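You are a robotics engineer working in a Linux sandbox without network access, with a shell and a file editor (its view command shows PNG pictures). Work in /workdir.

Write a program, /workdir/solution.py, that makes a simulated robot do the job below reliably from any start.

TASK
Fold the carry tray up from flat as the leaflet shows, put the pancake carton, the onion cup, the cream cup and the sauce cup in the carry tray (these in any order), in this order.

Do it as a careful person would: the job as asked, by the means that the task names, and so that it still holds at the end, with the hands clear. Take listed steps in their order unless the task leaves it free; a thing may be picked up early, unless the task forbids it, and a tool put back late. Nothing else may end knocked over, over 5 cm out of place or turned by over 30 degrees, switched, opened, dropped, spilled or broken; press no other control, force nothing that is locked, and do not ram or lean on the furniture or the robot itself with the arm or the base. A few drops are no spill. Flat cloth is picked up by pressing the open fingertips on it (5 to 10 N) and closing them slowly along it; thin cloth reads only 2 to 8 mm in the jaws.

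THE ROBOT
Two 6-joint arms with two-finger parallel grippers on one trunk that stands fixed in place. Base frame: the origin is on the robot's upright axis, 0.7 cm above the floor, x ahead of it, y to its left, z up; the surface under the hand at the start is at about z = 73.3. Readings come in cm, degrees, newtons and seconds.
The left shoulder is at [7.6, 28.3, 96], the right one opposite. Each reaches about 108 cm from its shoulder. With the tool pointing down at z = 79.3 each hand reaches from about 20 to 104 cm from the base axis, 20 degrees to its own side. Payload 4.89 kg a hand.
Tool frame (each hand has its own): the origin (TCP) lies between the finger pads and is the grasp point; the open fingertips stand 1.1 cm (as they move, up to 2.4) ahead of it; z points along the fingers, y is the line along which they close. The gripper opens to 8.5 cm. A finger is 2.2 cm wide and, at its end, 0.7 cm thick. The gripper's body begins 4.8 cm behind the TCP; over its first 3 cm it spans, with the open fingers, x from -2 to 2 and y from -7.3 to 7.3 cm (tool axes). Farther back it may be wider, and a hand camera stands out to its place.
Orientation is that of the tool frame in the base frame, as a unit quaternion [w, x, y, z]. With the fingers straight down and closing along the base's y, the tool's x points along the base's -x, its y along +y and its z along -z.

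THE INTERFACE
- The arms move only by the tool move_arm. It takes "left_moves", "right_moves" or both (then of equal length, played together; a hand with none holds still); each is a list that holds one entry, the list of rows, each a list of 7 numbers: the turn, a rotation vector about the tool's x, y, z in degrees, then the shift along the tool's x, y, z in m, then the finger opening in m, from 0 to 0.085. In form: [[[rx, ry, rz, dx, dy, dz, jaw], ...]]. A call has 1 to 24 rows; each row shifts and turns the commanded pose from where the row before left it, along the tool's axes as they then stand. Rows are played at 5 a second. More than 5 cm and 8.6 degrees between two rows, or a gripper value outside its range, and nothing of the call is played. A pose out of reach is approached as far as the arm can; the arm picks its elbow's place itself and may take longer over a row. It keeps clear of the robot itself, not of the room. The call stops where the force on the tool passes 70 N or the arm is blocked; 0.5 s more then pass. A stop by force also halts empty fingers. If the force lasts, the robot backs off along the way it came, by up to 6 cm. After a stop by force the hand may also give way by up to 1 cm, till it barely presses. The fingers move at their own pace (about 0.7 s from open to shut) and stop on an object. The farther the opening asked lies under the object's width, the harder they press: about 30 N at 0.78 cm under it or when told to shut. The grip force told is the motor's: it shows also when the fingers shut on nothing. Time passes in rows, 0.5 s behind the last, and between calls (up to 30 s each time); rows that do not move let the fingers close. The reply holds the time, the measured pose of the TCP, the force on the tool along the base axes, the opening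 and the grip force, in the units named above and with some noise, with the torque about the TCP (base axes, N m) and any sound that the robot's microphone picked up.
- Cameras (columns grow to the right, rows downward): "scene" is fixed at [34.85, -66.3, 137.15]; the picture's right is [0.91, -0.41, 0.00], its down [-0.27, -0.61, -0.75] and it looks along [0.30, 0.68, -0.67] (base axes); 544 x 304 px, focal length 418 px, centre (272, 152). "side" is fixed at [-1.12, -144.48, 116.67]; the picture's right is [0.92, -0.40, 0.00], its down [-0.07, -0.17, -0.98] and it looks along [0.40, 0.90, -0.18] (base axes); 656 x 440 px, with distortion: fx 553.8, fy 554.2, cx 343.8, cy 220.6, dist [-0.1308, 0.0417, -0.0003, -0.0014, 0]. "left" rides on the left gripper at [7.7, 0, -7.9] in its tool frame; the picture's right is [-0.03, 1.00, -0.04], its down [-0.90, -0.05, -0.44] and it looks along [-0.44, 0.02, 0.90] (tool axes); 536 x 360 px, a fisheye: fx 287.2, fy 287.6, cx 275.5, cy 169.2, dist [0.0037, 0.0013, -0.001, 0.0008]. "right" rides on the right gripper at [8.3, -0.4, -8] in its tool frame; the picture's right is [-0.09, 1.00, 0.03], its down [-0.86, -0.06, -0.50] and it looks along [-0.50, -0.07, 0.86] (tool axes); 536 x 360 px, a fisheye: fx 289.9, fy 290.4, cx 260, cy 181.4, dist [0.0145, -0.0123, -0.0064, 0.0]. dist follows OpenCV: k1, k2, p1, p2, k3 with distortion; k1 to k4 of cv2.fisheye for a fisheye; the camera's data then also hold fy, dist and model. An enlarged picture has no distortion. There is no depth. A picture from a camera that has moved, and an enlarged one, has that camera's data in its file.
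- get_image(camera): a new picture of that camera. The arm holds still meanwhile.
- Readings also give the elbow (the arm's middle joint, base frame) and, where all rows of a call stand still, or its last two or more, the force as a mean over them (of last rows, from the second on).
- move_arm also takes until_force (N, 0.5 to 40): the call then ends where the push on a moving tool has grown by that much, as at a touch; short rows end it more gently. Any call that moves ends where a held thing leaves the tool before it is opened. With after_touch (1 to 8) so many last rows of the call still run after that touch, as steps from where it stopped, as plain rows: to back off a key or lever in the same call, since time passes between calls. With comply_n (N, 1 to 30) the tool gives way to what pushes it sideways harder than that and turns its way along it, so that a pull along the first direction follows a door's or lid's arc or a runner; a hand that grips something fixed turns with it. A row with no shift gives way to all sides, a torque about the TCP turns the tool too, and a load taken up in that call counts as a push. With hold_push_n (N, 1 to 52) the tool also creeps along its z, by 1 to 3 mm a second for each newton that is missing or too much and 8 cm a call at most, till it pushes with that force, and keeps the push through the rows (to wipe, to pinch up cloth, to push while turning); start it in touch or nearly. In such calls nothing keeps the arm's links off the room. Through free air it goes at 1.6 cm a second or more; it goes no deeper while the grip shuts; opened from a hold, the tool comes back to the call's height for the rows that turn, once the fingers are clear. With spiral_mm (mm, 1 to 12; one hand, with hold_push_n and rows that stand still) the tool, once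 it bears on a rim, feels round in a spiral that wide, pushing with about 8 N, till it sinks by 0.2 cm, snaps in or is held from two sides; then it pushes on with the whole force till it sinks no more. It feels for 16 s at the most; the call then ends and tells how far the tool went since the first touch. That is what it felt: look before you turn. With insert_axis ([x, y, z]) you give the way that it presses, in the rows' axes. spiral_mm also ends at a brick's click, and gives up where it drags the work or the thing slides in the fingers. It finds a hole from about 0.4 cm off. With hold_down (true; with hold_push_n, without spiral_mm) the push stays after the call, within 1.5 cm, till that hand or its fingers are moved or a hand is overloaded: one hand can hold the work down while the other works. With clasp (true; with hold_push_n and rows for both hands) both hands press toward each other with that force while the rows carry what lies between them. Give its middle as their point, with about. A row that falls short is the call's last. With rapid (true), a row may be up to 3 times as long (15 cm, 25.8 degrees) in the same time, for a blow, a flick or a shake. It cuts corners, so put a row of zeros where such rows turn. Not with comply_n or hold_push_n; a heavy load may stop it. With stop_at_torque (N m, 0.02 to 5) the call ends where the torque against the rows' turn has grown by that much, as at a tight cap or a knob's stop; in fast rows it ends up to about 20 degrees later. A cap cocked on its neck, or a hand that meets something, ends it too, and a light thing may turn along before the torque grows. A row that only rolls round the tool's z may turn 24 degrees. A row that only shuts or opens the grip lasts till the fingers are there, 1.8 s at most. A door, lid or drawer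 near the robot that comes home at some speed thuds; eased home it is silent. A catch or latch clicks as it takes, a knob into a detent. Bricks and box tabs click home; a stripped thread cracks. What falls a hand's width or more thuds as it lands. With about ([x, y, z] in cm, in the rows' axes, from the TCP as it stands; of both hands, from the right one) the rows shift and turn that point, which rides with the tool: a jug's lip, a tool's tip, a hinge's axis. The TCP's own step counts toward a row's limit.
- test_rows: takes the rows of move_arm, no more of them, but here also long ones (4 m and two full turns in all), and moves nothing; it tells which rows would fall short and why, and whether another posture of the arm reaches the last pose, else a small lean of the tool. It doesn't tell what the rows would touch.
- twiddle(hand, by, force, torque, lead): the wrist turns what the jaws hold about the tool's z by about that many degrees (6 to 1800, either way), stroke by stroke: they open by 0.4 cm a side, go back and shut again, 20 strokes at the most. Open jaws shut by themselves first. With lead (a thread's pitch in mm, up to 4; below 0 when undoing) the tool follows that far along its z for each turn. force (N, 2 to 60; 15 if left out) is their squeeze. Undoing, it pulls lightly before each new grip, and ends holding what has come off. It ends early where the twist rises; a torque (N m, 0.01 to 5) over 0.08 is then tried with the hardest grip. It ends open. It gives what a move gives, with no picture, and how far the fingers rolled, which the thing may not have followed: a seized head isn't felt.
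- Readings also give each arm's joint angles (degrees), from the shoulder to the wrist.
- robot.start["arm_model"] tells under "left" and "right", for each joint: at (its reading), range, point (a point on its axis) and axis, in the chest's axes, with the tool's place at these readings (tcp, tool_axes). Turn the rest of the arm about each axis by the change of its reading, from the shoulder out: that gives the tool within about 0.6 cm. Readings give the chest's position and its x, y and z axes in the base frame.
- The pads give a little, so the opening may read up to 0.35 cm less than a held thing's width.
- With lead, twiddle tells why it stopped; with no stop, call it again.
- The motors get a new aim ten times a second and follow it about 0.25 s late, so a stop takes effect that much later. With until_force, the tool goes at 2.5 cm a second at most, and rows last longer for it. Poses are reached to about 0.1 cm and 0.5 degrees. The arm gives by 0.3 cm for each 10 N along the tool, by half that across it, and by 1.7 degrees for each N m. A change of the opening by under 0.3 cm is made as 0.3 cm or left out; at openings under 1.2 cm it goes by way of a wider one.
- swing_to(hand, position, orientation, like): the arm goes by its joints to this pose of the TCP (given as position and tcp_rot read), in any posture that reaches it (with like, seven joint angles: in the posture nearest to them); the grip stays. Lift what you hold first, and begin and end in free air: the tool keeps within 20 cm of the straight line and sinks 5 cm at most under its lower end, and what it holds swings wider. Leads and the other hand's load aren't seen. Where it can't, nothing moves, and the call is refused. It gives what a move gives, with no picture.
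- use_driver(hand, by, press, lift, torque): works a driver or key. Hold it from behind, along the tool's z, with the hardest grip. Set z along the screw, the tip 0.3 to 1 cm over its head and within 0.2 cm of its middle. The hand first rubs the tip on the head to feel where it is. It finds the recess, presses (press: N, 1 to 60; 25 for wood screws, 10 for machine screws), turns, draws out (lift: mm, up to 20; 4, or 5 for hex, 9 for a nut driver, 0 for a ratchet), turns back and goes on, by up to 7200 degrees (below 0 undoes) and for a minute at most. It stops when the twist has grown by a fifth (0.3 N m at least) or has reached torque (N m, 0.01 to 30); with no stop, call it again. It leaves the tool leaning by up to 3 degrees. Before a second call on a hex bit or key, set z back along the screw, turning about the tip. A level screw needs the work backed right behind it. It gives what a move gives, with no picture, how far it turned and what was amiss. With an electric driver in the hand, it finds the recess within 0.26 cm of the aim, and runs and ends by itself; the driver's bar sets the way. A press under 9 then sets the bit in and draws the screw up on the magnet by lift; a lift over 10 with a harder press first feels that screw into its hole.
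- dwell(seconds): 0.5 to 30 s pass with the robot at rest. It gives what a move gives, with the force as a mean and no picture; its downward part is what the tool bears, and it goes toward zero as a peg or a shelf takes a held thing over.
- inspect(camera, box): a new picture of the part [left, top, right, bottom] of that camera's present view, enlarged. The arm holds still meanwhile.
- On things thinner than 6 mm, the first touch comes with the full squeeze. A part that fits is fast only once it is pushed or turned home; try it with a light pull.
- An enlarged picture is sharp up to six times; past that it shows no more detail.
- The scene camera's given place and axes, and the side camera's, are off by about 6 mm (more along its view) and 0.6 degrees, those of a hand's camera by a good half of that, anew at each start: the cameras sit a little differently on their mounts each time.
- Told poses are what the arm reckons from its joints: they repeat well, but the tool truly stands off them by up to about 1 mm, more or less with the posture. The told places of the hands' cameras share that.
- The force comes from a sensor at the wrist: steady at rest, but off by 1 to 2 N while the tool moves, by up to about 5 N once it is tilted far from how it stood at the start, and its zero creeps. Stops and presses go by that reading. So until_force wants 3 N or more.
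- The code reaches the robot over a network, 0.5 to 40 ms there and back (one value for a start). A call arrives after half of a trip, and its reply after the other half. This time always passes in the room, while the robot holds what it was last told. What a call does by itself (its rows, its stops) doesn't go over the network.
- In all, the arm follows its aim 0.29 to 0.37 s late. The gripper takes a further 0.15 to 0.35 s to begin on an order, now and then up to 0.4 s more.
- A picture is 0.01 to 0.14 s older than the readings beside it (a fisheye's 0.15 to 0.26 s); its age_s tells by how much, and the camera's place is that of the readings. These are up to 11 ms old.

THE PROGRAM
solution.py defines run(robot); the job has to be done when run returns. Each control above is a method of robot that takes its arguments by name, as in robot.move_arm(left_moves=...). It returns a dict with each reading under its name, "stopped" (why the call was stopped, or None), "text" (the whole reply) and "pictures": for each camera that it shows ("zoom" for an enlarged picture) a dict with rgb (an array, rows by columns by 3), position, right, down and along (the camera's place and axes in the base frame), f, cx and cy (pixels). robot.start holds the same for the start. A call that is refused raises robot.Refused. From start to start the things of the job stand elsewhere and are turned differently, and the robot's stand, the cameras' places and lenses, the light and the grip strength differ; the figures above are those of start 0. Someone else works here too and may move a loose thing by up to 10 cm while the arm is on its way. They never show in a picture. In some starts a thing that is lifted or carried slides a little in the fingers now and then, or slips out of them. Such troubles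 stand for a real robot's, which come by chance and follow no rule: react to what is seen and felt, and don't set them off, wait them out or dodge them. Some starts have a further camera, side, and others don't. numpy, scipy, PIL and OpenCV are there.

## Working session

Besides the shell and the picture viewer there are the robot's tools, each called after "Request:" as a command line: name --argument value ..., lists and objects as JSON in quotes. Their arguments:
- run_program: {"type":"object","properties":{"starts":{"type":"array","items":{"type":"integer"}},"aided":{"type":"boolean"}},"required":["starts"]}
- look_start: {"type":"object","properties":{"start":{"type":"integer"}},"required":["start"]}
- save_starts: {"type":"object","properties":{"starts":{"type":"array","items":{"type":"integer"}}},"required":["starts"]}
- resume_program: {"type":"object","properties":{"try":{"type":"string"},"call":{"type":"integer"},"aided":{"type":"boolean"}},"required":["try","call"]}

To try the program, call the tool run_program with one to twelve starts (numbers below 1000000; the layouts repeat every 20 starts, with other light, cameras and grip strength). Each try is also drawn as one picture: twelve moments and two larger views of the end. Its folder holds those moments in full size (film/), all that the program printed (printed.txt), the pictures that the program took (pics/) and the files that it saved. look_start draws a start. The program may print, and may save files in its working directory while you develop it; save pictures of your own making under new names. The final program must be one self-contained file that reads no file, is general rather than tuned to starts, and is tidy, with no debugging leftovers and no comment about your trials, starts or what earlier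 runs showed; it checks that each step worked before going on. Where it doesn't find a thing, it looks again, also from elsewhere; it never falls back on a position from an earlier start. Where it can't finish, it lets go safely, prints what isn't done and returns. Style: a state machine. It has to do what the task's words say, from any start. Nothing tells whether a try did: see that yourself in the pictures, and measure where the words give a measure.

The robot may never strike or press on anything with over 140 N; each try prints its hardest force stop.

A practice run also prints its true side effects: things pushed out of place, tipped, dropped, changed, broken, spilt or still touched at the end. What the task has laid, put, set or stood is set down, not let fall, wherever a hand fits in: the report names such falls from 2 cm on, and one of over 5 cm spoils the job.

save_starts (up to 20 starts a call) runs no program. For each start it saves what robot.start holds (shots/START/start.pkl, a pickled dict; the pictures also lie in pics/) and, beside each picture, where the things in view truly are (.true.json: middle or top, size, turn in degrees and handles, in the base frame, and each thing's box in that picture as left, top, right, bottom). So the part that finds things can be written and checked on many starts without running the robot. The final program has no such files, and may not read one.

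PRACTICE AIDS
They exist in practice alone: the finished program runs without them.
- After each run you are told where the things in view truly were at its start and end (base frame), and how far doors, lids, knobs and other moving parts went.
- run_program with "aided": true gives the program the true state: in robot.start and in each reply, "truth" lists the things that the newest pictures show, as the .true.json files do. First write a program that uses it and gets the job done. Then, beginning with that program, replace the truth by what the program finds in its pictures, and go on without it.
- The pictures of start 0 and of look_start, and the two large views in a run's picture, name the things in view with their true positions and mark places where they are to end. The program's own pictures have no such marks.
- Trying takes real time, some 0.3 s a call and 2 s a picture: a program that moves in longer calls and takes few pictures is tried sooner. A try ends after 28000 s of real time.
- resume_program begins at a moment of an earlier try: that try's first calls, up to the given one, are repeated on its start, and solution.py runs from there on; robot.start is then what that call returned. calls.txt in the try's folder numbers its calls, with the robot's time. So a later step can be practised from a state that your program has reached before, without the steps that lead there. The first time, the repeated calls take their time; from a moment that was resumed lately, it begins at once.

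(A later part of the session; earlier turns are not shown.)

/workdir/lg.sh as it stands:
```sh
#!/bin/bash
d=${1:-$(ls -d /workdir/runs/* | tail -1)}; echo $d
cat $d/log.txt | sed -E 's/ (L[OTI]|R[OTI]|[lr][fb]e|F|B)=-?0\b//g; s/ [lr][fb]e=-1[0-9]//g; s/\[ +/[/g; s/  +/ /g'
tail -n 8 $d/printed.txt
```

Request:
run_program --starts '[0,5,11,12]' --aided true

```text
start 0: the program ran to its end; ended at 472 s after 172 calls; force stops 0; side effects: none; picture: runs/027_start0/film.png
truly, at the start (base frame, cm): carry tray middle [65.0, -1.9, 73.5], turned -67.0 degrees; pancake carton middle [58.3, 34.9, 75.4], turned -18.0 degrees; carry tray inside top [65.4, -1.8, 73.6], turned -67.0 degrees; onion cup middle [68.7, 35.1, 74.9], turned -116.0 degrees; cream cup middle [52.0, -25.2, 74.9], turned -137.0 degrees; sauce cup middle [67.7, -28.5, 74.9], turned -86.0 degrees; carry tray right front ear middle [60.8, -18.3, 73.5], turned to 0.0 degrees (shut 90.0, open 0.0); carry tray right wall top middle [71.2, -16.7, 73.5], turned to 0.0 degrees (shut 90.0, open 0.0); carry tray right outer wall middle [70.0, -14.0, 73.5], turned to 0.0 degrees (shut 90.0, open 0.0); carry tray right inner wall middle [72.3, -19.3, 73.5], turned to 0.0 degrees (shut 90.0, open 0.0); carry tray front wall middle [55.5, -5.9, 73.5], turned to 0.0 degrees (shut 90.0, open 0.0); carry tray right back ear middle [79.6, -10.5, 73.5], turned to 0.0 degrees (shut 90.0, open 0.0); carry tray back wall middle [74.5, 2.0, 73.5], turned to 0.0 degrees (shut 90.0, open 0.0); carry tray left inner wall middle [57.8, 15.5, 73.5], turned to 0.0 degrees (shut 90.0, open 0.0); carry tray left back ear middle [69.2, 14.4, 73.5], turned to 0.0 degrees (shut 90.0, open 0.0); carry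 tray left front ear middle [50.5, 6.6, 73.5], turned to 0.0 degrees (shut 90.0, open 0.0)
truly, at the end (base frame, cm): carry tray middle [65.1, -1.9, 73.5], turned -67.0 degrees; pancake carton middle [58.3, 34.9, 75.4], turned -18.0 degrees; carry tray inside top [65.5, -1.7, 73.6], turned -67.0 degrees; onion cup middle [68.7, 35.1, 74.9], turned -116.0 degrees; cream cup middle [52.0, -25.2, 74.9], turned -137.0 degrees; sauce cup middle [67.7, -28.5, 74.9], turned -86.0 degrees; carry tray left wall top middle [61.2, 7.4, 78.6], turned to 93.3 degrees (shut 90.0, open 0.0); carry tray right wall top middle [69.0, -11.2, 78.6], turned to 95.0 degrees (shut 90.0, open 0.0); carry tray left outer wall middle [61.0, 7.7, 76.1], turned to 89.5 degrees (shut 90.0, open 0.0); carry tray right outer wall middle [69.1, -11.5, 76.1], turned to 89.5 degrees (shut 90.0, open 0.0); carry tray left front ear middle [57.2, 5.8, 76.0], turned to 89.6 degrees (shut 90.0, open 0.0); carry tray right front ear middle [65.0, -12.9, 76.0], turned to 89.6 degrees (shut 90.0, open 0.0); carry tray left inner wall middle [61.3, 7.1, 76.1], turned to 85.9 degrees (shut 90.0, open 0.0); carry tray right inner wall middle [68.9, -10.9, 76.0], turned to 85.4 degrees (shut 90.0, open 0.0); carry tray left back ear middle [65.1, 9.1, 76.0], turned to 89.6 degrees (shut 90.0, open 0.0); carry tray right back ear middle [72.9, -9.6, 76.0], turned to 89.6 degrees (shut 90.0, open 0.0)
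truly, parts that move: carry tray right front ear turns from 90 (shut) to 0 (open) degrees: 0 at the start, -44.5 to 142 on the way, 89.6 at the end; carry tray right wall top turns from 90 (shut) to 0 (open) degrees: 0 at the start, 0 to 95.2 on the way, 95 at the end; carry tray right outer wall turns from 90 (shut) to 0 (open) degrees: 0 at the start, -0.1 to 90.6 on the way, 89.5 at the end; carry tray right inner wall turns from 90 (shut) to 0 (open) degrees: 0 at the start, 0 to 138.7 on the way, 85.4 at the end; carry tray front wall turns from 90 (shut) to 0 (open) degrees: 0 at the start, 0 to 150.7 on the way, 89.3 at the end; carry tray right back ear turns from 90 (shut) to 0 (open) degrees: 0 at the start, -26 to 146 on the way, 89.6 at the end; carry tray back wall turns from 90 (shut) to 0 (open) degrees: 0 at the start, 0 to 145.5 on the way, 89.3 at the end; carry tray left inner wall turns from 90 (shut) to 0 (open) degrees: 0 at the start, 0 to 135.8 on the way, 85.9 at the end

start 5: the program crashed; ended at 161 s after 57 calls; force stops 1, the hardest at 70 N; side effects: carry is still touched; carry right front ear is still touched; picture: runs/027_start5/film.png
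truly, at the start (base frame, cm): carry tray middle [59.7, -20.3, 74.4], turned -126.0 degrees; pancake carton middle [65.8, 16.9, 76.2], turned -23.0 degrees; carry tray inside top [60.0, -20.6, 74.5], turned -126.0 degrees; onion cup middle [80.4, 10.4, 75.9], turned -68.0 degrees; cream cup middle [44.7, -48.5, 75.9], turned -75.0 degrees; sauce cup middle [61.7, -51.7, 75.9], turned -113.0 degrees; carry tray left front ear middle [59.5, -3.1, 74.4], turned to 0.0 degrees (shut 90.0, open 0.0); carry tray right back ear middle [59.8, -37.6, 74.4], turned to 0.0 degrees (shut 90.0, open 0.0); carry tray right inner wall middle [48.3, -35.9, 74.4], turned to 0.0 degrees (shut 90.0, open 0.0); carry tray left wall top middle [69.3, -7.1, 74.4], turned to 0.0 degrees (shut 90.0, open 0.0); carry tray left inner wall middle [71.0, -4.8, 74.4], turned to 0.0 degrees (shut 90.0, open 0.0); carry tray left outer wall middle [67.6, -9.5, 74.4], turned to 0.0 degrees (shut 90.0, open 0.0); carry tray front wall middle [51.2, -14.2, 74.4], turned to 0.0 degrees (shut 90.0, open 0.0); carry tray right wall top middle [50.0, -33.5, 74.4], turned to 0.0 degrees (shut 90.0, open 0.0); carry tray right outer wall middle [51.8, -31.1, 74.4], turned to 0.0 degrees (shut 90.0, open 0.0); carry tray left back ear middle [76.2, -15.2, 74.4], turned to 0.0 degrees (shut 90.0, open 0.0)
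truly, at the end (base frame, cm): carry tray middle [59.6, -20.2, 74.4], turned -127.0 degrees; pancake carton middle [65.8, 16.9, 76.2], turned -23.0 degrees; carry tray inside top [59.9, -20.4, 74.5], turned -127.0 degrees; onion cup middle [80.4, 10.4, 75.9], turned -68.0 degrees; cream cup middle [44.7, -48.5, 75.9], turned -75.0 degrees; sauce cup middle [61.7, -51.7, 75.9], turned -113.0 degrees; carry tray right front ear middle [44.0, -25.5, 76.7], turned to -17.3 degrees (shut 90.0, open 0.0); carry tray left outer wall middle [67.6, -9.5, 74.4], turned to 0.0 degrees (shut 90.0, open 0.0); carry tray back wall middle [66.1, -25.1, 77.0], turned to 83.3 degrees (shut 90.0, open 0.0); carry tray front wall middle [53.0, -15.2, 77.0], turned to 79.5 degrees (shut 90.0, open 0.0); carry tray left wall top middle [69.4, -7.1, 74.4], turned to -0.0 degrees (shut 90.0, open 0.0); carry tray left back ear middle [75.0, -14.5, 76.8], turned to -13.1 degrees (shut 90.0, open 0.0); carry tray right outer wall middle [51.6, -30.8, 74.4], turned to 0.0 degrees (shut 90.0, open 0.0); carry tray right wall top middle [49.8, -33.2, 74.4], turned to 0.3 degrees (shut 90.0, open 0.0); carry tray left front ear middle [60.2, -3.6, 76.6], turned to -21.9 degrees (shut 90.0, open 0.0); carry tray right inner wall middle [48.0, -35.5, 74.4], turned to -0.0 degrees (shut 90.0, open 0.0)
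truly, parts that move: carry tray left front ear turns from 90 (shut) to 0 (open) degrees: 0 at the start, -43.2 to 0 on the way, -21.9 at the end; carry tray right back ear turns from 90 (shut) to 0 (open) degrees: 0 at the start, -27.9 to 148.3 on the way, 87.3 at the end; carry tray right inner wall turns from 90 (shut) to 0 (open) degrees: 0 at the start, 0 to 0 on the way, -0 at the end; carry tray left wall top turns from 90 (shut) to 0 (open) degrees: 0 at the start, 0 to 0 on the way, -0 at the end; carry tray left inner wall turns from 90 (shut) to 0 (open) degrees: 0 at the start, 0 to 0 on the way, -0 at the end; carry tray left outer wall turns from 90 (shut) to 0 (open) degrees: 0 at the start, 0 to 0 on the way, 0 at the end; carry tray front wall turns from 90 (shut) to 0 (open) degrees: 0 at the start, 0 to 150.4 on the way, 79.5 at the end; carry tray right wall top turns from 90 (shut) to 0 (open) degrees: 0 at the start, 0 to 0.3 on the way, 0.3 at the end
Traceback (most recent call last):
  File "solution.py", line 363, in run
    for s in (1, -1): J.ear(hand, s)
                      ~~~~~^^^^^^^^^
  File "solution.py", line 280, in ear
    self.go_over(hand, at(-22))
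    ~~~~~~~~~~~~^^^^^^^^^^^^^^^
  File "solution.py", line 197, in go_over
    self.arms.travel(hand, path + [(above, S, jaw), pose])
    ~~~~~~~~~~~~~~~~^^^^^^^^^^^^^^^^^^^^^^^^^^^^^^^^^^^^^^
  File "solution.py", line 105, in travel
    raise StepFailed(stopped)
<run_path>.StepFailed: stopped in row 14 (right hand): the force on the tool passed its limit at 70 N (the readings are from after the stop); the commanded pose is now the measured one

start 11: the program crashed; ended at 328 s after 111 calls; force stops 0; side effects: carry left side is still touched; carry left inner is still touched; picture: runs/027_start11/film.png
truly, at the start (base frame, cm): carry tray middle [66.3, -2.6, 74.1], turned -43.0 degrees; pancake carton middle [59.1, 29.6, 75.9], turned 158.0 degrees; carry tray inside top [66.6, -2.3, 74.2], turned -43.0 degrees; onion cup middle [69.0, 29.3, 75.5], turned -58.0 degrees; cream cup middle [64.2, -29.4, 75.5], turned -129.0 degrees; sauce cup middle [80.6, -29.8, 75.5], turned -76.0 degrees; carry tray right front ear middle [69.2, -18.6, 74.1], turned to 0.0 degrees (shut 90.0, open 0.0); carry tray left back ear middle [63.4, 13.4, 74.1], turned to 0.0 degrees (shut 90.0, open 0.0); carry tray left inner wall middle [52.7, 10.0, 74.1], turned to 0.0 degrees (shut 90.0, open 0.0); carry tray left wall top middle [54.8, 8.0, 74.1], turned to 0.0 degrees (shut 90.0, open 0.0); carry tray front wall middle [59.5, -9.9, 74.1], turned to 0.0 degrees (shut 90.0, open 0.0); carry tray left outer wall middle [57.0, 6.0, 74.1], turned to 0.0 degrees (shut 90.0, open 0.0); carry tray right outer wall middle [75.6, -11.2, 74.1], turned to 0.0 degrees (shut 90.0, open 0.0); carry tray right wall top middle [77.8, -13.2, 74.1], turned to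 0.0 degrees (shut 90.0, open 0.0); carry tray right inner wall middle [80.0, -15.1, 74.1], turned to 0.0 degrees (shut 90.0, open 0.0); carry tray left front ear middle [50.1, -1.1, 74.1], turned to 0.0 degrees (shut 90.0, open 0.0)
truly, at the end (base frame, cm): carry tray middle [65.9, -2.5, 74.1], turned -43.0 degrees; pancake carton middle [59.1, 29.6, 75.9], turned 158.0 degrees; carry tray inside top [66.2, -2.2, 74.2], turned -43.0 degrees; onion cup middle [69.0, 29.3, 75.5], turned -58.0 degrees; cream cup middle [64.2, -29.4, 75.5], turned -129.0 degrees; sauce cup middle [80.6, -29.8, 75.5], turned -76.0 degrees; carry tray left front ear middle [56.0, 1.0, 76.8], turned to 90.0 degrees (shut 90.0, open 0.0); carry tray left inner wall middle [59.1, 3.9, 77.1], turned to 121.0 degrees (shut 90.0, open 0.0); carry tray left outer wall middle [58.6, 4.3, 76.8], turned to 90.5 degrees (shut 90.0, open 0.0); carry tray left wall top middle [58.8, 4.1, 79.6], turned to 56.7 degrees (shut 90.0, open 0.0); carry tray left back ear middle [61.7, 7.2, 76.8], turned to 90.0 degrees (shut 90.0, open 0.0); carry tray front wall middle [60.8, -8.0, 76.7], turned to 86.5 degrees (shut 90.0, open 0.0); carry tray back wall middle [71.0, 3.1, 76.7], turned to 86.4 degrees (shut 90.0, open 0.0); carry tray right back ear middle [76.1, -6.1, 76.8], turned to 85.4 degrees (shut 90.0, open 0.0); carry tray right front ear middle [70.4, -12.4, 76.8], turned to 84.0 degrees (shut 90.0, open 0.0); carry tray right outer wall middle [75.2, -11.1, 74.1], turned to 0.2 degrees (shut 90.0, open 0.0)
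truly, parts that move: carry tray right front ear turns from 90 (shut) to 0 (open) degrees: 0 at the start, -41.5 to 143.1 on the way, 84 at the end; carry tray left back ear turns from 90 (shut) to 0 (open) degrees: 0 at the start, -27.9 to 144.5 on the way, 90 at the end; carry tray left inner wall turns from 90 (shut) to 0 (open) degrees: 0 at the start, 0 to 135.9 on the way, 121 at the end; carry tray left wall top turns from 90 (shut) to 0 (open) degrees: 0 at the start, 0 to 57.2 on the way, 56.7 at the end; carry tray front wall turns from 90 (shut) to 0 (open) degrees: 0 at the start, 0 to 149.9 on the way, 86.5 at the end; carry tray left outer wall turns from 90 (shut) to 0 (open) degrees: 0 at the start, -0.1 to 90.5 on the way, 90.5 at the end; carry tray right outer wall turns from 90 (shut) to 0 (open) degrees: 0 at the start, 0 to 0.2 on the way, 0.2 at the end; carry tray right wall top turns from 90 (shut) to 0 (open) degrees: 0 at the start, 0 to 0.2 on the way, 0.1 at the end
Traceback (most recent call last):
  File "solution.py", line 370, in run
    J.roll_end(hand); J.look(hand, 'rolled')
    ~~~~~~~~~~^^^^^^
  File "solution.py", line 332, in roll_end
    arms.travel(other, [tray.pose([0, -4 * e, 10], R), tray.pose([X, e * (tray.b - 3), 9], R), tray.pose([X, e * (tray.b - 0.6), h + 1.2], R)], 2); sh(self, 'pinched', hand)
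    ~~~~~~~~~~~^^^^^^^^^^^^^^^^^^^^^^^^^^^^^^^^^^^^^^^^^^^^^^^^^^^^^^^^^^^^^^^^^^^^^^^^^^^^^^^^^^^^^^^^^^^^^^^^^^^^^^^^^^^^^^^^^^^^^^^^^^^^^^^^^^^
  File "solution.py", line 113, in travel
    raise StepFailed(f'the {hand} hand does not reach its place')
<run_path>.StepFailed: the right hand does not reach its place

start 12: the program ran to its end; ended at 475 s after 172 calls; force stops 0; side effects: none; picture: runs/027_start12/film.png
truly, at the start (base frame, cm): carry tray middle [50.1, 13.6, 73.9], turned -90.0 degrees; pancake carton middle [43.5, 41.6, 75.8], turned 140.0 degrees; carry tray inside top [50.4, 13.6, 74.0], turned -90.0 degrees; onion cup middle [57.9, 49.1, 75.5], turned -68.0 degrees; cream cup middle [58.2, -21.1, 75.5], turned -75.0 degrees; sauce cup middle [72.5, -10.8, 75.5], turned -82.0 degrees; carry tray left inner wall middle [50.1, 30.7, 73.9], turned to 0.0 degrees (shut 90.0, open 0.0); carry tray right inner wall middle [50.1, -3.6, 73.9], turned to 0.0 degrees (shut 90.0, open 0.0); carry tray right wall top middle [50.1, -0.8, 73.9], turned to 0.0 degrees (shut 90.0, open 0.0); carry tray right back ear middle [59.3, 2.0, 73.9], turned to 0.0 degrees (shut 90.0, open 0.0); carry tray left wall top middle [50.1, 27.9, 73.9], turned to 0.0 degrees (shut 90.0, open 0.0); carry tray right outer wall middle [50.1, 2.1, 73.9], turned to 0.0 degrees (shut 90.0, open 0.0); carry tray left outer wall middle [50.1, 25.0, 73.9], turned to 0.0 degrees (shut 90.0, open 0.0); carry tray left back ear middle [59.2, 25.2, 73.9], turned to 0.0 degrees (shut 90.0, open 0.0); carry tray left front ear middle [40.9, 25.2, 73.9], turned to 0.0 degrees (shut 90.0, open 0.0); carry tray right front ear middle [41.0, 1.9, 73.9],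 turned to 0.0 degrees (shut 90.0, open 0.0)
truly, at the end (base frame, cm): carry tray middle [50.2, 13.7, 73.9], turned -91.0 degrees; pancake carton middle [43.5, 41.6, 75.8], turned 140.0 degrees; carry tray inside top [50.5, 13.7, 74.0], turned -91.0 degrees; onion cup middle [57.9, 49.1, 75.5], turned -68.0 degrees; cream cup middle [58.2, -21.1, 75.5], turned -75.0 degrees; sauce cup middle [72.5, -10.8, 75.5], turned -82.0 degrees; carry tray left wall top middle [50.3, 22.3, 78.9], turned to 93.4 degrees (shut 90.0, open 0.0); carry tray right wall top middle [50.0, 5.1, 78.9], turned to 95.0 degrees (shut 90.0, open 0.0); carry tray left outer wall middle [50.3, 22.7, 76.4], turned to 89.4 degrees (shut 90.0, open 0.0); carry tray right outer wall middle [50.0, 4.8, 76.4], turned to 89.5 degrees (shut 90.0, open 0.0); carry tray left front ear middle [46.6, 22.4, 76.3], turned to 89.6 degrees (shut 90.0, open 0.0); carry tray left inner wall middle [50.3, 22.0, 76.4], turned to 85.8 degrees (shut 90.0, open 0.0); carry tray right front ear middle [46.2, 5.2, 76.3], turned to 89.6 degrees (shut 90.0, open 0.0); carry tray right inner wall middle [50.0, 5.4, 76.4], turned to 85.1 degrees (shut 90.0, open 0.0); carry tray left back ear middle [54.1, 22.3, 76.3], turned to 89.6 degrees (shut 90.0, open 0.0); carry tray right back ear middle [53.7, 5.0, 76.3], turned to 89.6 degrees (shut 90.0, open 0.0)
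truly, parts that move: carry tray left inner wall turns from 90 (shut) to 0 (open) degrees: 0 at the start, 0 to 138.4 on the way, 85.8 at the end; carry tray right inner wall turns from 90 (shut) to 0 (open) degrees: 0 at the start, 0 to 140.9 on the way, 85.1 at the end; carry tray right wall top turns from 90 (shut) to 0 (open) degrees: 0 at the start, 0 to 95.2 on the way, 95 at the end; carry tray right back ear turns from 90 (shut) to 0 (open) degrees: 0 at the start, -26.8 to 143.9 on the way, 89.6 at the end; carry tray left wall top turns from 90 (shut) to 0 (open) degrees: 0 at the start, 0 to 95.2 on the way, 93.4 at the end; carry tray right outer wall turns from 90 (shut) to 0 (open) degrees: 0 at the start, -0.1 to 90.6 on the way, 89.5 at the end; carry tray left outer wall turns from 90 (shut) to 0 (open) degrees: 0 at the start, 0 to 90.6 on the way, 89.4 at the end; carry tray left back ear turns from 90 (shut) to 0 (open) degrees: 0 at the start, -26.8 to 144 on the way, 89.6 at the end
```

```bash
cd /workdir; for d in $(ls -d runs/* | tail -4); do ./lg.sh $d | grep "runs\|lift \|CLICK\|roll\|off\|Fail\|passed" | cut -c1-130; done
```

```text
runs/027_start0
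64 r lift [11.78 1.01 4.34] F [10.4 1. 6.2] B=56 
104 r lift [-11.77 1.01 4.38] F [-17. -0.5 15.6] F=57 
232 l lift [0.02 19.73 4.07] F [0.7 4.5 1.7] LT=14 LI=50 
294 l roll [-4.25 10.11 3.3 ] F [-1.3 -9.9 5.4] w 5.41 5.3 LO=83 LT=9 LI=119 
328 r off [4.37 9.77 8.66] F [3.3 -3.2 -1.1] T=(64.7, -1.8, -66.0) 
CLICKS 2
335 l look rolled [-0.05 12.38 19.04] F [-0.2 0.2 -0.3] w 8.47 0.0 
358 r lift [-0.03 -19.7 3.97] F [0.4 -3.7 2.4] RT=14 RI=49 
419 r roll [-4.3 -10.16 3.42] F [-2. 8.7 10.2] w 5.47 6.3 RO=82 RT=10 RI=118 
457 l off [4.3 -9.88 8.06] F [0.1 3.2 -1.3] T=(65.1, -1.9, -67.0) 
CLICKS 4
464 r look rolled [-0.11 -12.02 19.1 ] F [0.3 0.6 0.4] w 8.53 0.1 
runs/027_start11
66 r lift [11.08 1.03 3.91] F [-0.1 0.2 0. ] B=4 
76 r lift [11.34 0.91 4.15] F [7.6 -0.7 3.2] B=59 
116 r lift [-11.54 1.03 4.32] F [-16.4 1.2 15.2] F=55 
246 l lift [0.03 19.5 4.49] F [1. 8.7 9.9] LT=8 LI=54 
309 l roll [-4.33 9.79 3.34] F [0.3 -8.7 3.1] w 5.28 4.7 LO=85 LT=9 LI=123 
    J.roll_end(hand); J.look(hand, 'rolled')
  File "solution.py", line 332, in roll_end
    raise StepFailed(f'the {hand} hand does not reach its place')
<run_path>.StepFailed: the right hand does not reach its place
runs/027_start12
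64 r lift [10.83 0.96 4.15] F [11.4 -2.2 7.3] B=55 
104 r lift [-10.87 1.04 4.1 ] F [-16. -3.6 13.4] F=54 
233 l lift [-0.01 17.95 3.89] F [0.2 2.5 1.9] LT=11 LI=52 
295 l roll [-4.29 8.72 2.99] F [1.4 -9.1 4.1] w 5.43 5.2 B=85 LO=85 LT=9 LI=124 
329 r off [4.27 8.2 8.24] F [0.9 -2.1 -1.2] 
CLICKS 2
337 l look rolled [0.06 10.84 19.03] F [0.1 -0.1 0.2] w 8.51 0.2 
360 r lift [0.02 -18.18 4.33] F [-1.7 -10.6 11.5] RT=6 RI=55 
423 r roll [-4.24 -8.63 3.31] F [-0.8 7.3 9.6] w 5.43 6.3 RO=82 RT=9 RI=119 
459 l off [4.35 -8.31 8.57] F [0.4 3.1 -3.4] 
CLICKS 4
467 r look rolled [-0.18 -10.85 19.06] F [-0.2 -0. 0.1] w 8.51 0.1 
runs/027_start5
64 r lift [11.46 1.04 3.99] F [0.1 -0.3 -0.3] 
74 r lift [11.81 1.05 4.09] F [9. -0.3 4.8] B=58 
114 r lift [-12.1 1.02 4.27] F [-17.9 -2.5 14.1] F=53 
    raise StepFailed(stopped)
<run_path>.StepFailed: stopped in row 14 (right hand): the force on the tool passed its limit at 70 N (the readings are from after
```

```bash
cd /workdir && cat dev/core.py && cat dev/stub.py
```

```text
"""Folds a carry tray up from its flat blank and loads it with a carton and three cups."""
import re

import cv2
import numpy as np
from scipy import ndimage
from scipy.optimize import least_squares
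from scipy.spatial.transform import Rotation

SIDE = {'left': 1, 'right': -1}
OTHER = {'left': 'right', 'right': 'left'}
DOWN = np.diag([-1.0, 1.0, -1.0])
UP = np.array([0.0, 0.0, 1.0])
WIDE = 8.5            # widest opening of the jaws
TIP = 2.4             # shut fingertips ahead of the TCP
HALF_FINGER = 1.1     # half a finger's width
CARD = 0.3            # thickness of the card
RIM = 0.62            # strip between an end's outer and inner wall
TRAVEL = 13.0         # fingertip height that clears every flap


class StepFailed(Exception):
    """A step did not give the result that it should."""


def sn(deg):
    return np.sin(np.radians(deg))


def cs(deg):
    return np.cos(np.radians(deg))


def rot(axis, deg):
    c, s = cs(deg), sn(deg)
    return np.array({'x': [[1, 0, 0], [0, c, -s], [0, s, c]],
                     'y': [[c, 0, s], [0, 1, 0], [-s, 0, c]],
                     'z': [[c, -s, 0], [s, c, 0], [0, 0, 1]]}[axis])


def reach(opening):
    """How far the fingertips stand ahead of the TCP at this opening."""
    return np.sqrt(5.7 ** 2 - (opening / 2 - 0.55) ** 2) - 3.28


def crosswise(side):
    """Fingers down and closing along x, with the camera toward this side."""
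    return rot('z', -90 * side) @ DOWN


class Arms:
    """Plays paths of absolute poses (position, rotation, opening) as rows of move_arm."""

    def __init__(self, robot):
        self.robot = robot
        self.reply = robot.start
        self.aim = {hand: self.pose(hand) for hand in SIDE}
        self.jaw = {hand: float(np.clip(self.width(hand), 0, WIDE)) for hand in SIDE}
        self.clicks = 0
        self.carrying = False

    def pose(self, hand):
        w, x, y, z = self.reply[hand + '_tcp_rot']
        return np.array(self.reply[hand + '_position'], float), Rotation.from_quat([x, y, z, w]).as_matrix()

    def force(self, hand):
        return np.array(self.reply.get(hand + '_mean force', self.reply[hand + '_contact_force']), float)

    def width(self, hand):
        return self.reply[hand + '_gripper_width']

    def squeeze(self, hand):
        return self.reply[hand + '_grip_force']

    def sync(self, hand):
        self.aim[hand] = self.pose(hand)

    def dwell(self, seconds):
        self._take(self.robot.dwell(seconds=seconds))

    def move(self, hand, path, step=3.0, rest=0, **options):
        """Follows the path; returns why it was stopped, or None."""
        path = list(path) + list(path[-1:]) * rest
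        while path:
            rows, poses = self._rows(hand, path, step)
            count = min(24, len(rows) - rest - 1) if len(rows) > 24 else len(rows)
            self._take(self.robot.move_arm(**{hand + '_moves': [rows[:count]]}, **options))
            self.aim[hand], self.jaw[hand] = poses[count - 1][:2], poses[count - 1][2]
            stopped = self.reply['stopped']
            if stopped:
                self.aim = {each: self.pose(each) for each in SIDE}
                row = re.search(r'row (\d+).*left the tool', stopped)
                if self.carrying or not row:
                    return stopped
                # Card that yields in the jaws reads like a lost load: go on from that row.
                count = max(0, int(row.group(1)) - 1)
            path = poses[count:]
        return None

    def travel(self, hand, path, step=3.5):
        """Follows a path through free air and makes sure that its end is reached."""
        for _ in range(3):
            stopped = self.move(hand, path, step, rest=2)
            if stopped:
                raise StepFailed(stopped)
            (p, R), (q, S) = self.aim[hand], self.pose(hand)
            turn = Rotation.from_matrix(R.T @ S).as_rotvec()
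            if np.linalg.norm(q - p) < 0.3 and np.linalg.norm(turn) < 0.025:
                self.aim[hand] = p + 0.3 * (q - p), R @ Rotation.from_rotvec(0.3 * turn).as_matrix()
                return
            self.sync(hand)
            path = path[-1:]
        raise StepFailed(f'the {hand} hand does not reach its place')

    def shifted(self, hand, by, jaw=None):
        p, R = self.aim[hand]
        return p + by, R, self.jaw[hand] if jaw is None else jaw

    def _take(self, reply):
        self.reply = reply
        self.clicks += sum(line.count('click') for line in reply['text'].splitlines() if line.startswith('heard'))

    def _rows(self, hand, path, step):
        rows, poses = [], []
        p, R = self.aim[hand]
        for q, S, jaw in path:
            turn = Rotation.from_matrix(R.T @ S).as_rotvec(degrees=True)
            count = max(1, int(np.ceil(max(np.linalg.norm(q - p) / step, np.linalg.norm(turn) / 8) - 1e-6)))
            shift, twist = (q - p) / count, Rotation.from_rotvec(turn / count, degrees=True).as_matrix()
            for _ in range(count):
                rows.append([float(v) for v in (*turn / count, *R.T @ shift / 100, min(jaw / 100, 0.085))])
                p, R = p + shift, R @ twist
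                poses.append((p, R, jaw))
        return rows, poses


class Tray:
    def __init__(self, centre, yaw, a, b, h):
        self.centre, self.yaw, self.a, self.b, self.h = np.array(centre, float), yaw, a, b, h
    @property
    def axes(self): return rot('z', self.yaw)
    def world(self, p): return self.centre + np.asarray(p, float) @ self.axes.T
    def local(self, p): return (np.asarray(p, float) - self.centre) @ self.axes
    def pose(self, p, R, jaw=0.0, at=(0, 0, TIP)):
        R = self.axes @ R
        return self.world(p) - R @ np.array(at, float), R, jaw
import pickle, builtins
np.set_printoptions(precision=2, suppress=True, linewidth=200)
def log(*a):
    with open('log.txt', 'a') as f: builtins.print(*a, file=f)
TH = {}
SH = {'front wall':'F','back wall':'B','left front ear':'lfe','left back ear':'lbe','right front ear':'rfe','right back ear':'rbe','left outer wall':'LO','left wall top':'LT','left inner wall':'LI','right outer wall':'RO','right wall top':'RT','right inner wall':'RI'}
def note(r):
    t = r.get('truth') or []
    for x in t: TH[x['name']] = dict(x)
    return {x['name']: x for x in t}
def true_tray(r, T=None):
    t = note(r); c = np.array(TH['carry tray']['centre'])
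    if T is None:
        L, W, _ = TH['carry tray']['size']
        h = np.mean([np.linalg.norm((np.array(x['pivot']) - c)[:2]) - L / 2 - 0.62 * ('inner' in n) for n, x in TH.items() if 'inner' in n or 'wall top' in n])
        T = Tray([c[0], c[1], TH['carry tray']['foot_top_z'][0]], 0, W / 2, L / 2, h)
    T.centre[:2] = c[:2]; T.yaw = (TH['carry tray']['yaw']) % 180 - 90
    return T
LAST = {}
def sh(J, tag, h):
    A, T = J.arms, J.tray; p, R = A.pose(h); t = note(A.reply)
    now = {v: round(t['carry tray ' + k]['now']) for k, v in SH.items() if 'carry tray ' + k in t}
    if 'carry tray' in t: now['T'] = (*t['carry tray']['centre'][:2], t['carry tray']['yaw'])
    ch = ' '.join('%s=%s' % (k, v) for k, v in now.items() if (LAST.get(k, 0) != v if k == 'T' else abs(LAST.get(k, 0) - v) > 1))
    LAST.update({k: v for k, v in now.items() if k == 'T' or abs(LAST.get(k, 0) - v) > 1})
    log('%.0f' % A.reply['time'], h[0], tag, T.local(p + R[:, 2] * TIP), 'F', np.round(A.force(h) @ T.axes, 1), *(['w', A.width(h), A.squeeze(h)] if A.width(h) > 0.2 else []), ch, *[l for l in A.reply['text'].splitlines() if l.startswith('heard')], (A.reply.get('stopped') or '')[:70])
def record(J, tag, h):
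    r = J.arms.robot.get_image(camera=h); note(r); pic = dict(r['pictures'][h]); pic['rgb'] = cv2.imencode('.png', pic['rgb'])[1]
    with open('views.pkl', 'ab') as f: pickle.dump(dict(tag=tag, hand=h, pic=pic, poses={k: J.arms.pose(k) for k in SIDE}, jaws={k: J.arms.width(k) for k in SIDE}, truth=dict(TH)), f)
```

```bash
cd /workdir && cat dev/job0.py && cat lg.sh && cat mont.py && cat tools_truth.py && ls . dev runs
```

```text
class Job:
    def __init__(self, robot):
        self.arms = Arms(robot)
        self.tray = None
        self.holder = None

    def tip(self, hand, at=(0, 0, TIP)):
        p, R = self.arms.pose(hand)
        return self.tray.local(p + R @ np.array(at, float))

    def push(self, hand):
        return self.arms.force(hand) @ self.tray.axes

    def go_over(self, hand, pose):
        """Up to the travel height, across, and down to the pose."""
        level = self.tray.centre[2] + TRAVEL + TIP
        (p, R), (q, S, jaw) = self.arms.aim[hand], pose
        path = [self.arms.shifted(hand, UP * max(0, level - p[2]))]
        above = q + UP * max(0, level - q[2])
        if Rotation.from_matrix(R.T @ S).magnitude() > 2:
            path.append(((path[0][0] + above) / 2, self.tray.axes @ DOWN, jaw))
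        self.arms.travel(hand, path + [(above, S, jaw), pose])

    def park(self, hand):
        self.go_over(hand, self.tray.pose([-2, 30 * SIDE[hand], 24], DOWN, WIDE))

    def look(self, hand, tag):
        e = SIDE[hand]
        self.go_over(hand, self.tray.pose([0, e * (self.tray.b + 2), 19], crosswise(e), WIDE))
        true_tray(self.arms.reply, self.tray); sh(self, 'look ' + tag, hand)
        record(self, tag, hand)

    def hold(self, hand, x=0.0, across=False, brace=(0, 0)):
        arms, tray, e = self.arms, self.tray, SIDE[hand]
        if across:
            R, at, y = rot('x', -12 * e) @ crosswise(e), (HALF_FINGER, 0, TIP), tray.b - 3.2
        else:
            R, at, y = rot('x', -22 * e) @ DOWN, (0, 0.7 * e, TIP), 4.5
        self.go_over(hand, tray.pose([x, e * y, 1.2], R, 0, at))
        arms.move(hand, [arms.shifted(hand, -2.5 * UP)], 0.3, until_force=5); sh(self, 'touch', hand)
        self.holder = hand
        self.bear_down(0, 10); sh(self, 'hold', hand)
        self.brace(brace)

    def bear_down(self, shift, rest):
        arms, hand = self.arms, self.holder
        axis = [float(v) for v in -UP @ arms.aim[hand][1]]
        arms.move(hand, [arms.shifted(hand, shift)], 0.25, rest, hold_push_n=48, hold_down=True, insert_axis=axis)

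    def brace(self, force):
        """Makes the holding hand push the tray sideways with this force."""
        drag = (self.arms.force(self.holder) + self.tray.axes @ [*force, 0]) * [1, 1, 0]
        self.bear_down(drag / 33, 6); sh(self, 'brace', self.holder)

    def let_go(self):
        hand, self.holder = self.holder, None
        self.arms.sync(hand)
        self.arms.move(hand, [self.arms.shifted(hand, 3.5 * UP)], 0.5, rest=1)
        self.arms.sync(hand); sh(self, 'unhold', hand)

    def bite(self, hand, at, edge, outward, target):
        """Presses the fingertip on a flat flap's edge; returns the distance from the hinge reached."""
        self.go_over(hand, at(edge + 0.9, 0.6))
        radius, z = edge - 0.35, -0.15
        self.arms.move(hand, [at(edge + 0.9, z), at(radius, z)], 0.25, rest=3)
        for _ in range(4):
            force = self.push(hand); sh(self, 'bite %.2f %.2f' % (edge - radius, z), hand)
            z += np.clip((force[2] - 4) / 25, -0.15, 0.1)
            more = (target - force @ outward) / 27
            if force @ outward > 6.5:
                return radius - more, z
            radius -= 0.2
            self.arms.move(hand, [at(radius, z)], 0.2, rest=3)
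        raise StepFailed('no edge felt')

    def long_wall(self, hand, s, top=150):
        arms, tray, e = self.arms, self.tray, SIDE[hand]
        h = tray.h
        def at(u, z, y=-1.0 * e):
            return tray.pose([s * (tray.a + u), y, z], DOWN, 0, (s * HALF_FINGER, 0, TIP))
        for target in (20, 22, 25):
            self.brace((s * 11, 0))
            r, z = self.bite(hand, at, h, [s, 0, 0], target)
            ease = lambda t: np.interp(t, [24, 48], [r, r + 0.15])
            arms.move(hand, [at(r, z)] * 2 + [at(ease(t) * cs(t), ease(t) * sn(t)) for t in range(8, 57, 8)], rest=1); sh(self, 'lift', hand); sh(self, 'holder', self.holder)
            if np.linalg.norm(self.push(hand)) > 2.5: break
            true_tray(arms.reply, tray)
        y = 5.5 * e
        arms.move(hand, [at(h + 0.8, 4), at(h + 0.8, 0.6, y)], 1, rest=1); sh(self, 'rel', hand)
        self.brace((s * 5, 0))
        path = [at(h * cs(t) + 0.15, h * sn(t) - np.interp(t, [30, 90], [1.9, 1.0]), y) for t in range(30, 91, 10)]
        r = h - 1.15
        path += [at(r * cs(t) + 0.15 * sn(t), 0.15 + r * sn(t) - 0.15 * cs(t), y) for t in np.linspace(98, top + 4, 8)]
        arms.move(hand, path, 1, rest=3); sh(self, 'fold', hand)
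        arms.dwell(10)
        arms.move(hand, [at(2.5, 4, y)], 1, rest=2); sh(self, 'rel', hand)

    def ear(self, hand, s, wall=85, top=145):
        arms, tray, e = self.arms, self.tray, SIDE[hand]
        hinge = np.array([s * (tray.a + 3.2 * cs(wall) / sn(wall)), e * (tray.b - 0.35)])
        def at(t):
            along, normal = np.array([-s * sn(t), e * cs(t)]), np.array([s * cs(t), e * sn(t)])
            p = hinge + 4 * along + normal * (0.15 + np.abs(normal) @ [HALF_FINGER, 0.9])
            return tray.pose([*p, 1.6], DOWN)
        self.go_over(hand, at(-22))
        arms.move(hand, [at(t) for t in np.linspace(0, top, 11)], rest=3); sh(self, 'ear', hand)
        arms.dwell(6)
        arms.move(hand, [at(t) for t in np.linspace(top - 15, 55, 6)], rest=1); sh(self, 'rel', hand)

    def crease(self, hand, x=0.0, top=105):
        arms, tray, e = self.arms, self.tray, SIDE[hand]
        H = tray.h - 0.2
        def at(u, z):
            return tray.pose([x, e * (tray.b + tray.h + RIM + u), z], crosswise(e), 0, (-HALF_FINGER, 0, TIP))
        r, z = self.bite(hand, at, H, [0, e, 0], 15)
        arms.move(hand, [at(r, z)] * 2 + [at(r * cs(t), (r + 0.1) * sn(t)) for t in range(6, 61, 6)], rest=1); sh(self, 'lift', hand)
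        arms.move(hand, [at(H + 0.8, 4), at(H + 0.8, 0.6)], 1, rest=1); sh(self, 'rel', hand)
        path = [at(H * cs(t) + 0.15, H * sn(t) - np.interp(t, [55, 90], [0.8, 1.1])) for t in range(20, 91, 10)]
        for t in np.linspace(95, top + 4, 4):
            r = H - 1.25 - (t - 90) * 0.015
            path.append(at(r * cs(t) + 0.15 * sn(t), 0.15 + r * sn(t) - 0.15 * cs(t)))
        arms.move(hand, path, 0.6, rest=3); sh(self, 'fold', hand)
        arms.dwell(3)
        arms.move(hand, [at(H + 0.5, 3.5)], 1, rest=1); sh(self, 'rel', hand)

    def lift_end(self, hand):
        arms, tray, e = self.arms, self.tray, SIDE[hand]
        def at(outer, inner, jaw):
            u = (tray.h + RIM) * cs(outer) + (tray.h - 2) * cs(outer + inner)
            z = (tray.h + RIM) * sn(outer) + (tray.h - 2) * sn(outer + inner) + 0.15
            return tray.pose([0, e * (tray.b + u), z], rot('x', e * (outer + inner - 90)) @ DOWN, jaw)
        self.go_over(hand, at(0, 70, 5))
        arms.move(hand, [at(0, 70, 0)], rest=2); sh(self, 'grip', hand)
        arms.move(hand, [at(t, 68 - t * 0.27, 0) for t in range(10, 61, 10)], 0.6, rest=2); sh(self, 'up', hand)
        arms.move(hand, [arms.shifted(hand, 0, WIDE)], rest=2); sh(self, 'open', hand)
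        arms.travel(hand, [tray.pose([0, e * (tray.b + 7), 11.5], DOWN, WIDE)], 1)

    def roll_end(self, hand):
        arms, tray, e, other = self.arms, self.tray, SIDE[hand], OTHER[hand]
        h = tray.h; X = 4.3
        def at(v, z, w=0, jaw=None, tilt=0):
            return tray.pose([-X, e * (tray.b - v), z], rot('x', -e * tilt) @ DOWN, w if jaw is None else jaw, (0, -e * w / 2, reach(w)))
        def arc(t):
            return 0.11 + 3.6 * sn(t) - 0.15 * cs(t) - np.interp(t, [70, 100], [0.8, 0]), h + 0.79 + 3.6 * cs(t) + 0.15 * sn(t)
        self.go_over(hand, at(-h - 3.5, 1.2, tilt=20)); sh(self, 'low', hand)
        arms.move(hand, [at(-h - 1, 1.4, tilt=20), at(-3.8, h - 2, tilt=10), at(-1.8, h - 1.4)], 0.6, rest=2); sh(self, 'raise', hand)
        arms.dwell(6)
        arms.move(hand, [at(-1.8, h), at(-0.9, h + 1.2), at(*arc(55)), at(*arc(70)), at(3.2, h + 1.3)], 0.6, rest=2); sh(self, 'over', hand)
        arms.move(hand, [at(3.2, h + 1.3, w) for w in np.linspace(1.2, 5.2, 11)], rest=3); sh(self, 'open', hand)
        arms.move(hand, [at(*arc(t), 5.2) for t in range(90, 141, 10)], 0.5, rest=2); sh(self, 'roll', hand)
        v, z = arc(140)
        arms.move(hand, [at(v, z, w) for w in np.linspace(4.8, v + 0.4, 6)], rest=3); sh(self, 'straddle', hand)
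        for w, z in [(2.2, 1.7), (1.5, 1.3), (0.9, 1.2)]:
            arms.move(hand, [at(w - 0.12, z, w)], 0.3, rest=6); sh(self, 'pinch', hand)
        self.let_go()
        R = rot('x', 25 * e) @ crosswise(-e)
        arms.travel(other, [tray.pose([0, -4 * e, 10], R), tray.pose([X, e * (tray.b - 3), 9], R), tray.pose([X, e * (tray.b - 0.6), h + 1.2], R)], 2); sh(self, 'pinched', hand)
        arms.move(other, [arms.shifted(other, -1.2 * UP)], 0.3, rest=2); sh(self, 'top', other)
        for i in range(8):
            arms.move(other, [arms.shifted(other, -0.35 * UP)], 0.2, rest=3); sh(self, 'press', other)
            if self.push(other)[2] > 30: break
        sh(self, 'pinched', hand)
        arms.move(hand, [arms.shifted(hand, 0, 2.0)], rest=2); sh(self, 'open', hand)
        for i in range(8):
            if self.push(other)[2] > 32: break
            arms.move(other, [arms.shifted(other, -0.35 * UP)], 0.2, rest=3); sh(self, 'press', other)
        arms.dwell(2)
        arms.move(other, [arms.shifted(other, 5 * UP)], 0.6); sh(self, 'off', other)
        arms.travel(other, [tray.pose([0, -5 * e, 12], R)])
        log('CLICKS', arms.clicks)

def run(robot):
    J = Job(robot); J.tray = T = true_tray(robot.start); log(T.centre, T.yaw, T.a, T.b, T.h)
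    for hand in SIDE: record(J, 'start', hand)
    for hand in SIDE: J.park(hand); record(J, 'park', hand)
    for hand, e in SIDE.items():
        for p, R in [([-3, 0, 27], DOWN), ([0, e * 8, 27], rot('z', -100 * e) @ DOWN), ([0, 0, 14], rot('z', 40 * e) @ DOWN)]:
            J.go_over(hand, T.pose(p, R, WIDE)); record(J, 'cal', hand)
        J.park(hand)
    true_tray(J.arms.reply, T)
    J.hold('left')
    for s in (1, -1):
        J.look('right', 'wall'); J.long_wall('right', s)
    for hand in ('right', 'left'):
        if hand == 'left':
            J.let_go(); J.look('left', 'free'); J.hold('right', across=True, brace=(0, 3))
        J.look(hand, 'ears')
        for s in (1, -1): J.ear(hand, s)
        J.look(hand, 'eared')
    for hand in ('left', 'right'):
        if hand == 'right':
            J.look('right', 'free'); J.hold('left', across=True, brace=(0, -3)); J.look(hand, 'end')
        J.crease(hand); J.look(hand, 'creased')
        J.lift_end(hand); J.look(hand, 'lifted')
        J.roll_end(hand); J.look(hand, 'rolled')
    for hand in SIDE: J.park(hand); record(J, 'park', hand)
#!/bin/bash
d=${1:-$(ls -d /workdir/runs/* | tail -1)}; echo $d
cat $d/log.txt | sed -E 's/ (L[OTI]|R[OTI]|[lr][fb]e|F|B)=-?0\b//g; s/ [lr][fb]e=-1[0-9]//g; s/\[ +/[/g; s/  +/ /g'
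tail -n 8 $d/printed.txt
import sys,cv2,glob,numpy as np
# usage: mont.py cols scale files...
cols=int(sys.argv[1]); sc=float(sys.argv[2]); f=sys.argv[3:]
ims=[cv2.imread(x) for x in f]
H=max(i.shape[0] for i in ims); W=max(i.shape[1] for i in ims)
out=np.zeros((H*((len(ims)+cols-1)//cols),W*cols,3),np.uint8)
for k,i in enumerate(ims):
    i=np.clip(i*min(2.0,max(1,200/np.percentile(i,98))),0,255).astype(np.uint8)
    cv2.putText(i,f[k].split('/')[-1][:-4],(3,14),0,0.5,(0,255,255),1)
    out[k//cols*H:k//cols*H+i.shape[0],k%cols*W:k%cols*W+i.shape[1]]=i
cv2.imwrite('/workdir/tmp/a.png',cv2.resize(out,None,fx=sc,fy=sc,interpolation=cv2.INTER_AREA))
import pickle, json, numpy as np, glob
def load(s):
    d=pickle.load(open(f'/workdir/shots/{s}/start.pkl','rb'))
    th={}
    for c in d['pictures']:
        for t in json.load(open(f'/workdir/shots/{s}/pics/000_{c}.true.json'))['things']: th[t['name']]=t
    return d,th
.:
dev
lg.sh
mont.py
pics
runs
shots
solution.py
start0
tmp
tools_truth.py

dev:
core.py
e1.py
e_roll.py
job0.py
lib.py
stub.py

runs:
002_start14
003_start6
004_start6
005_start6
006_start6
007_start6
008_start6
009_start6
010_start6
011_start6
012_start6
013_start6
014_start6
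015_start6
016_start6
017_start6
018_start6
019_start6
020_start6
021_start6
022_start6
023_start6
024_start6
025_start0
026_start0
026_start11
026_start12
026_start5
027_start0
027_start11
027_start12
027_start5
```

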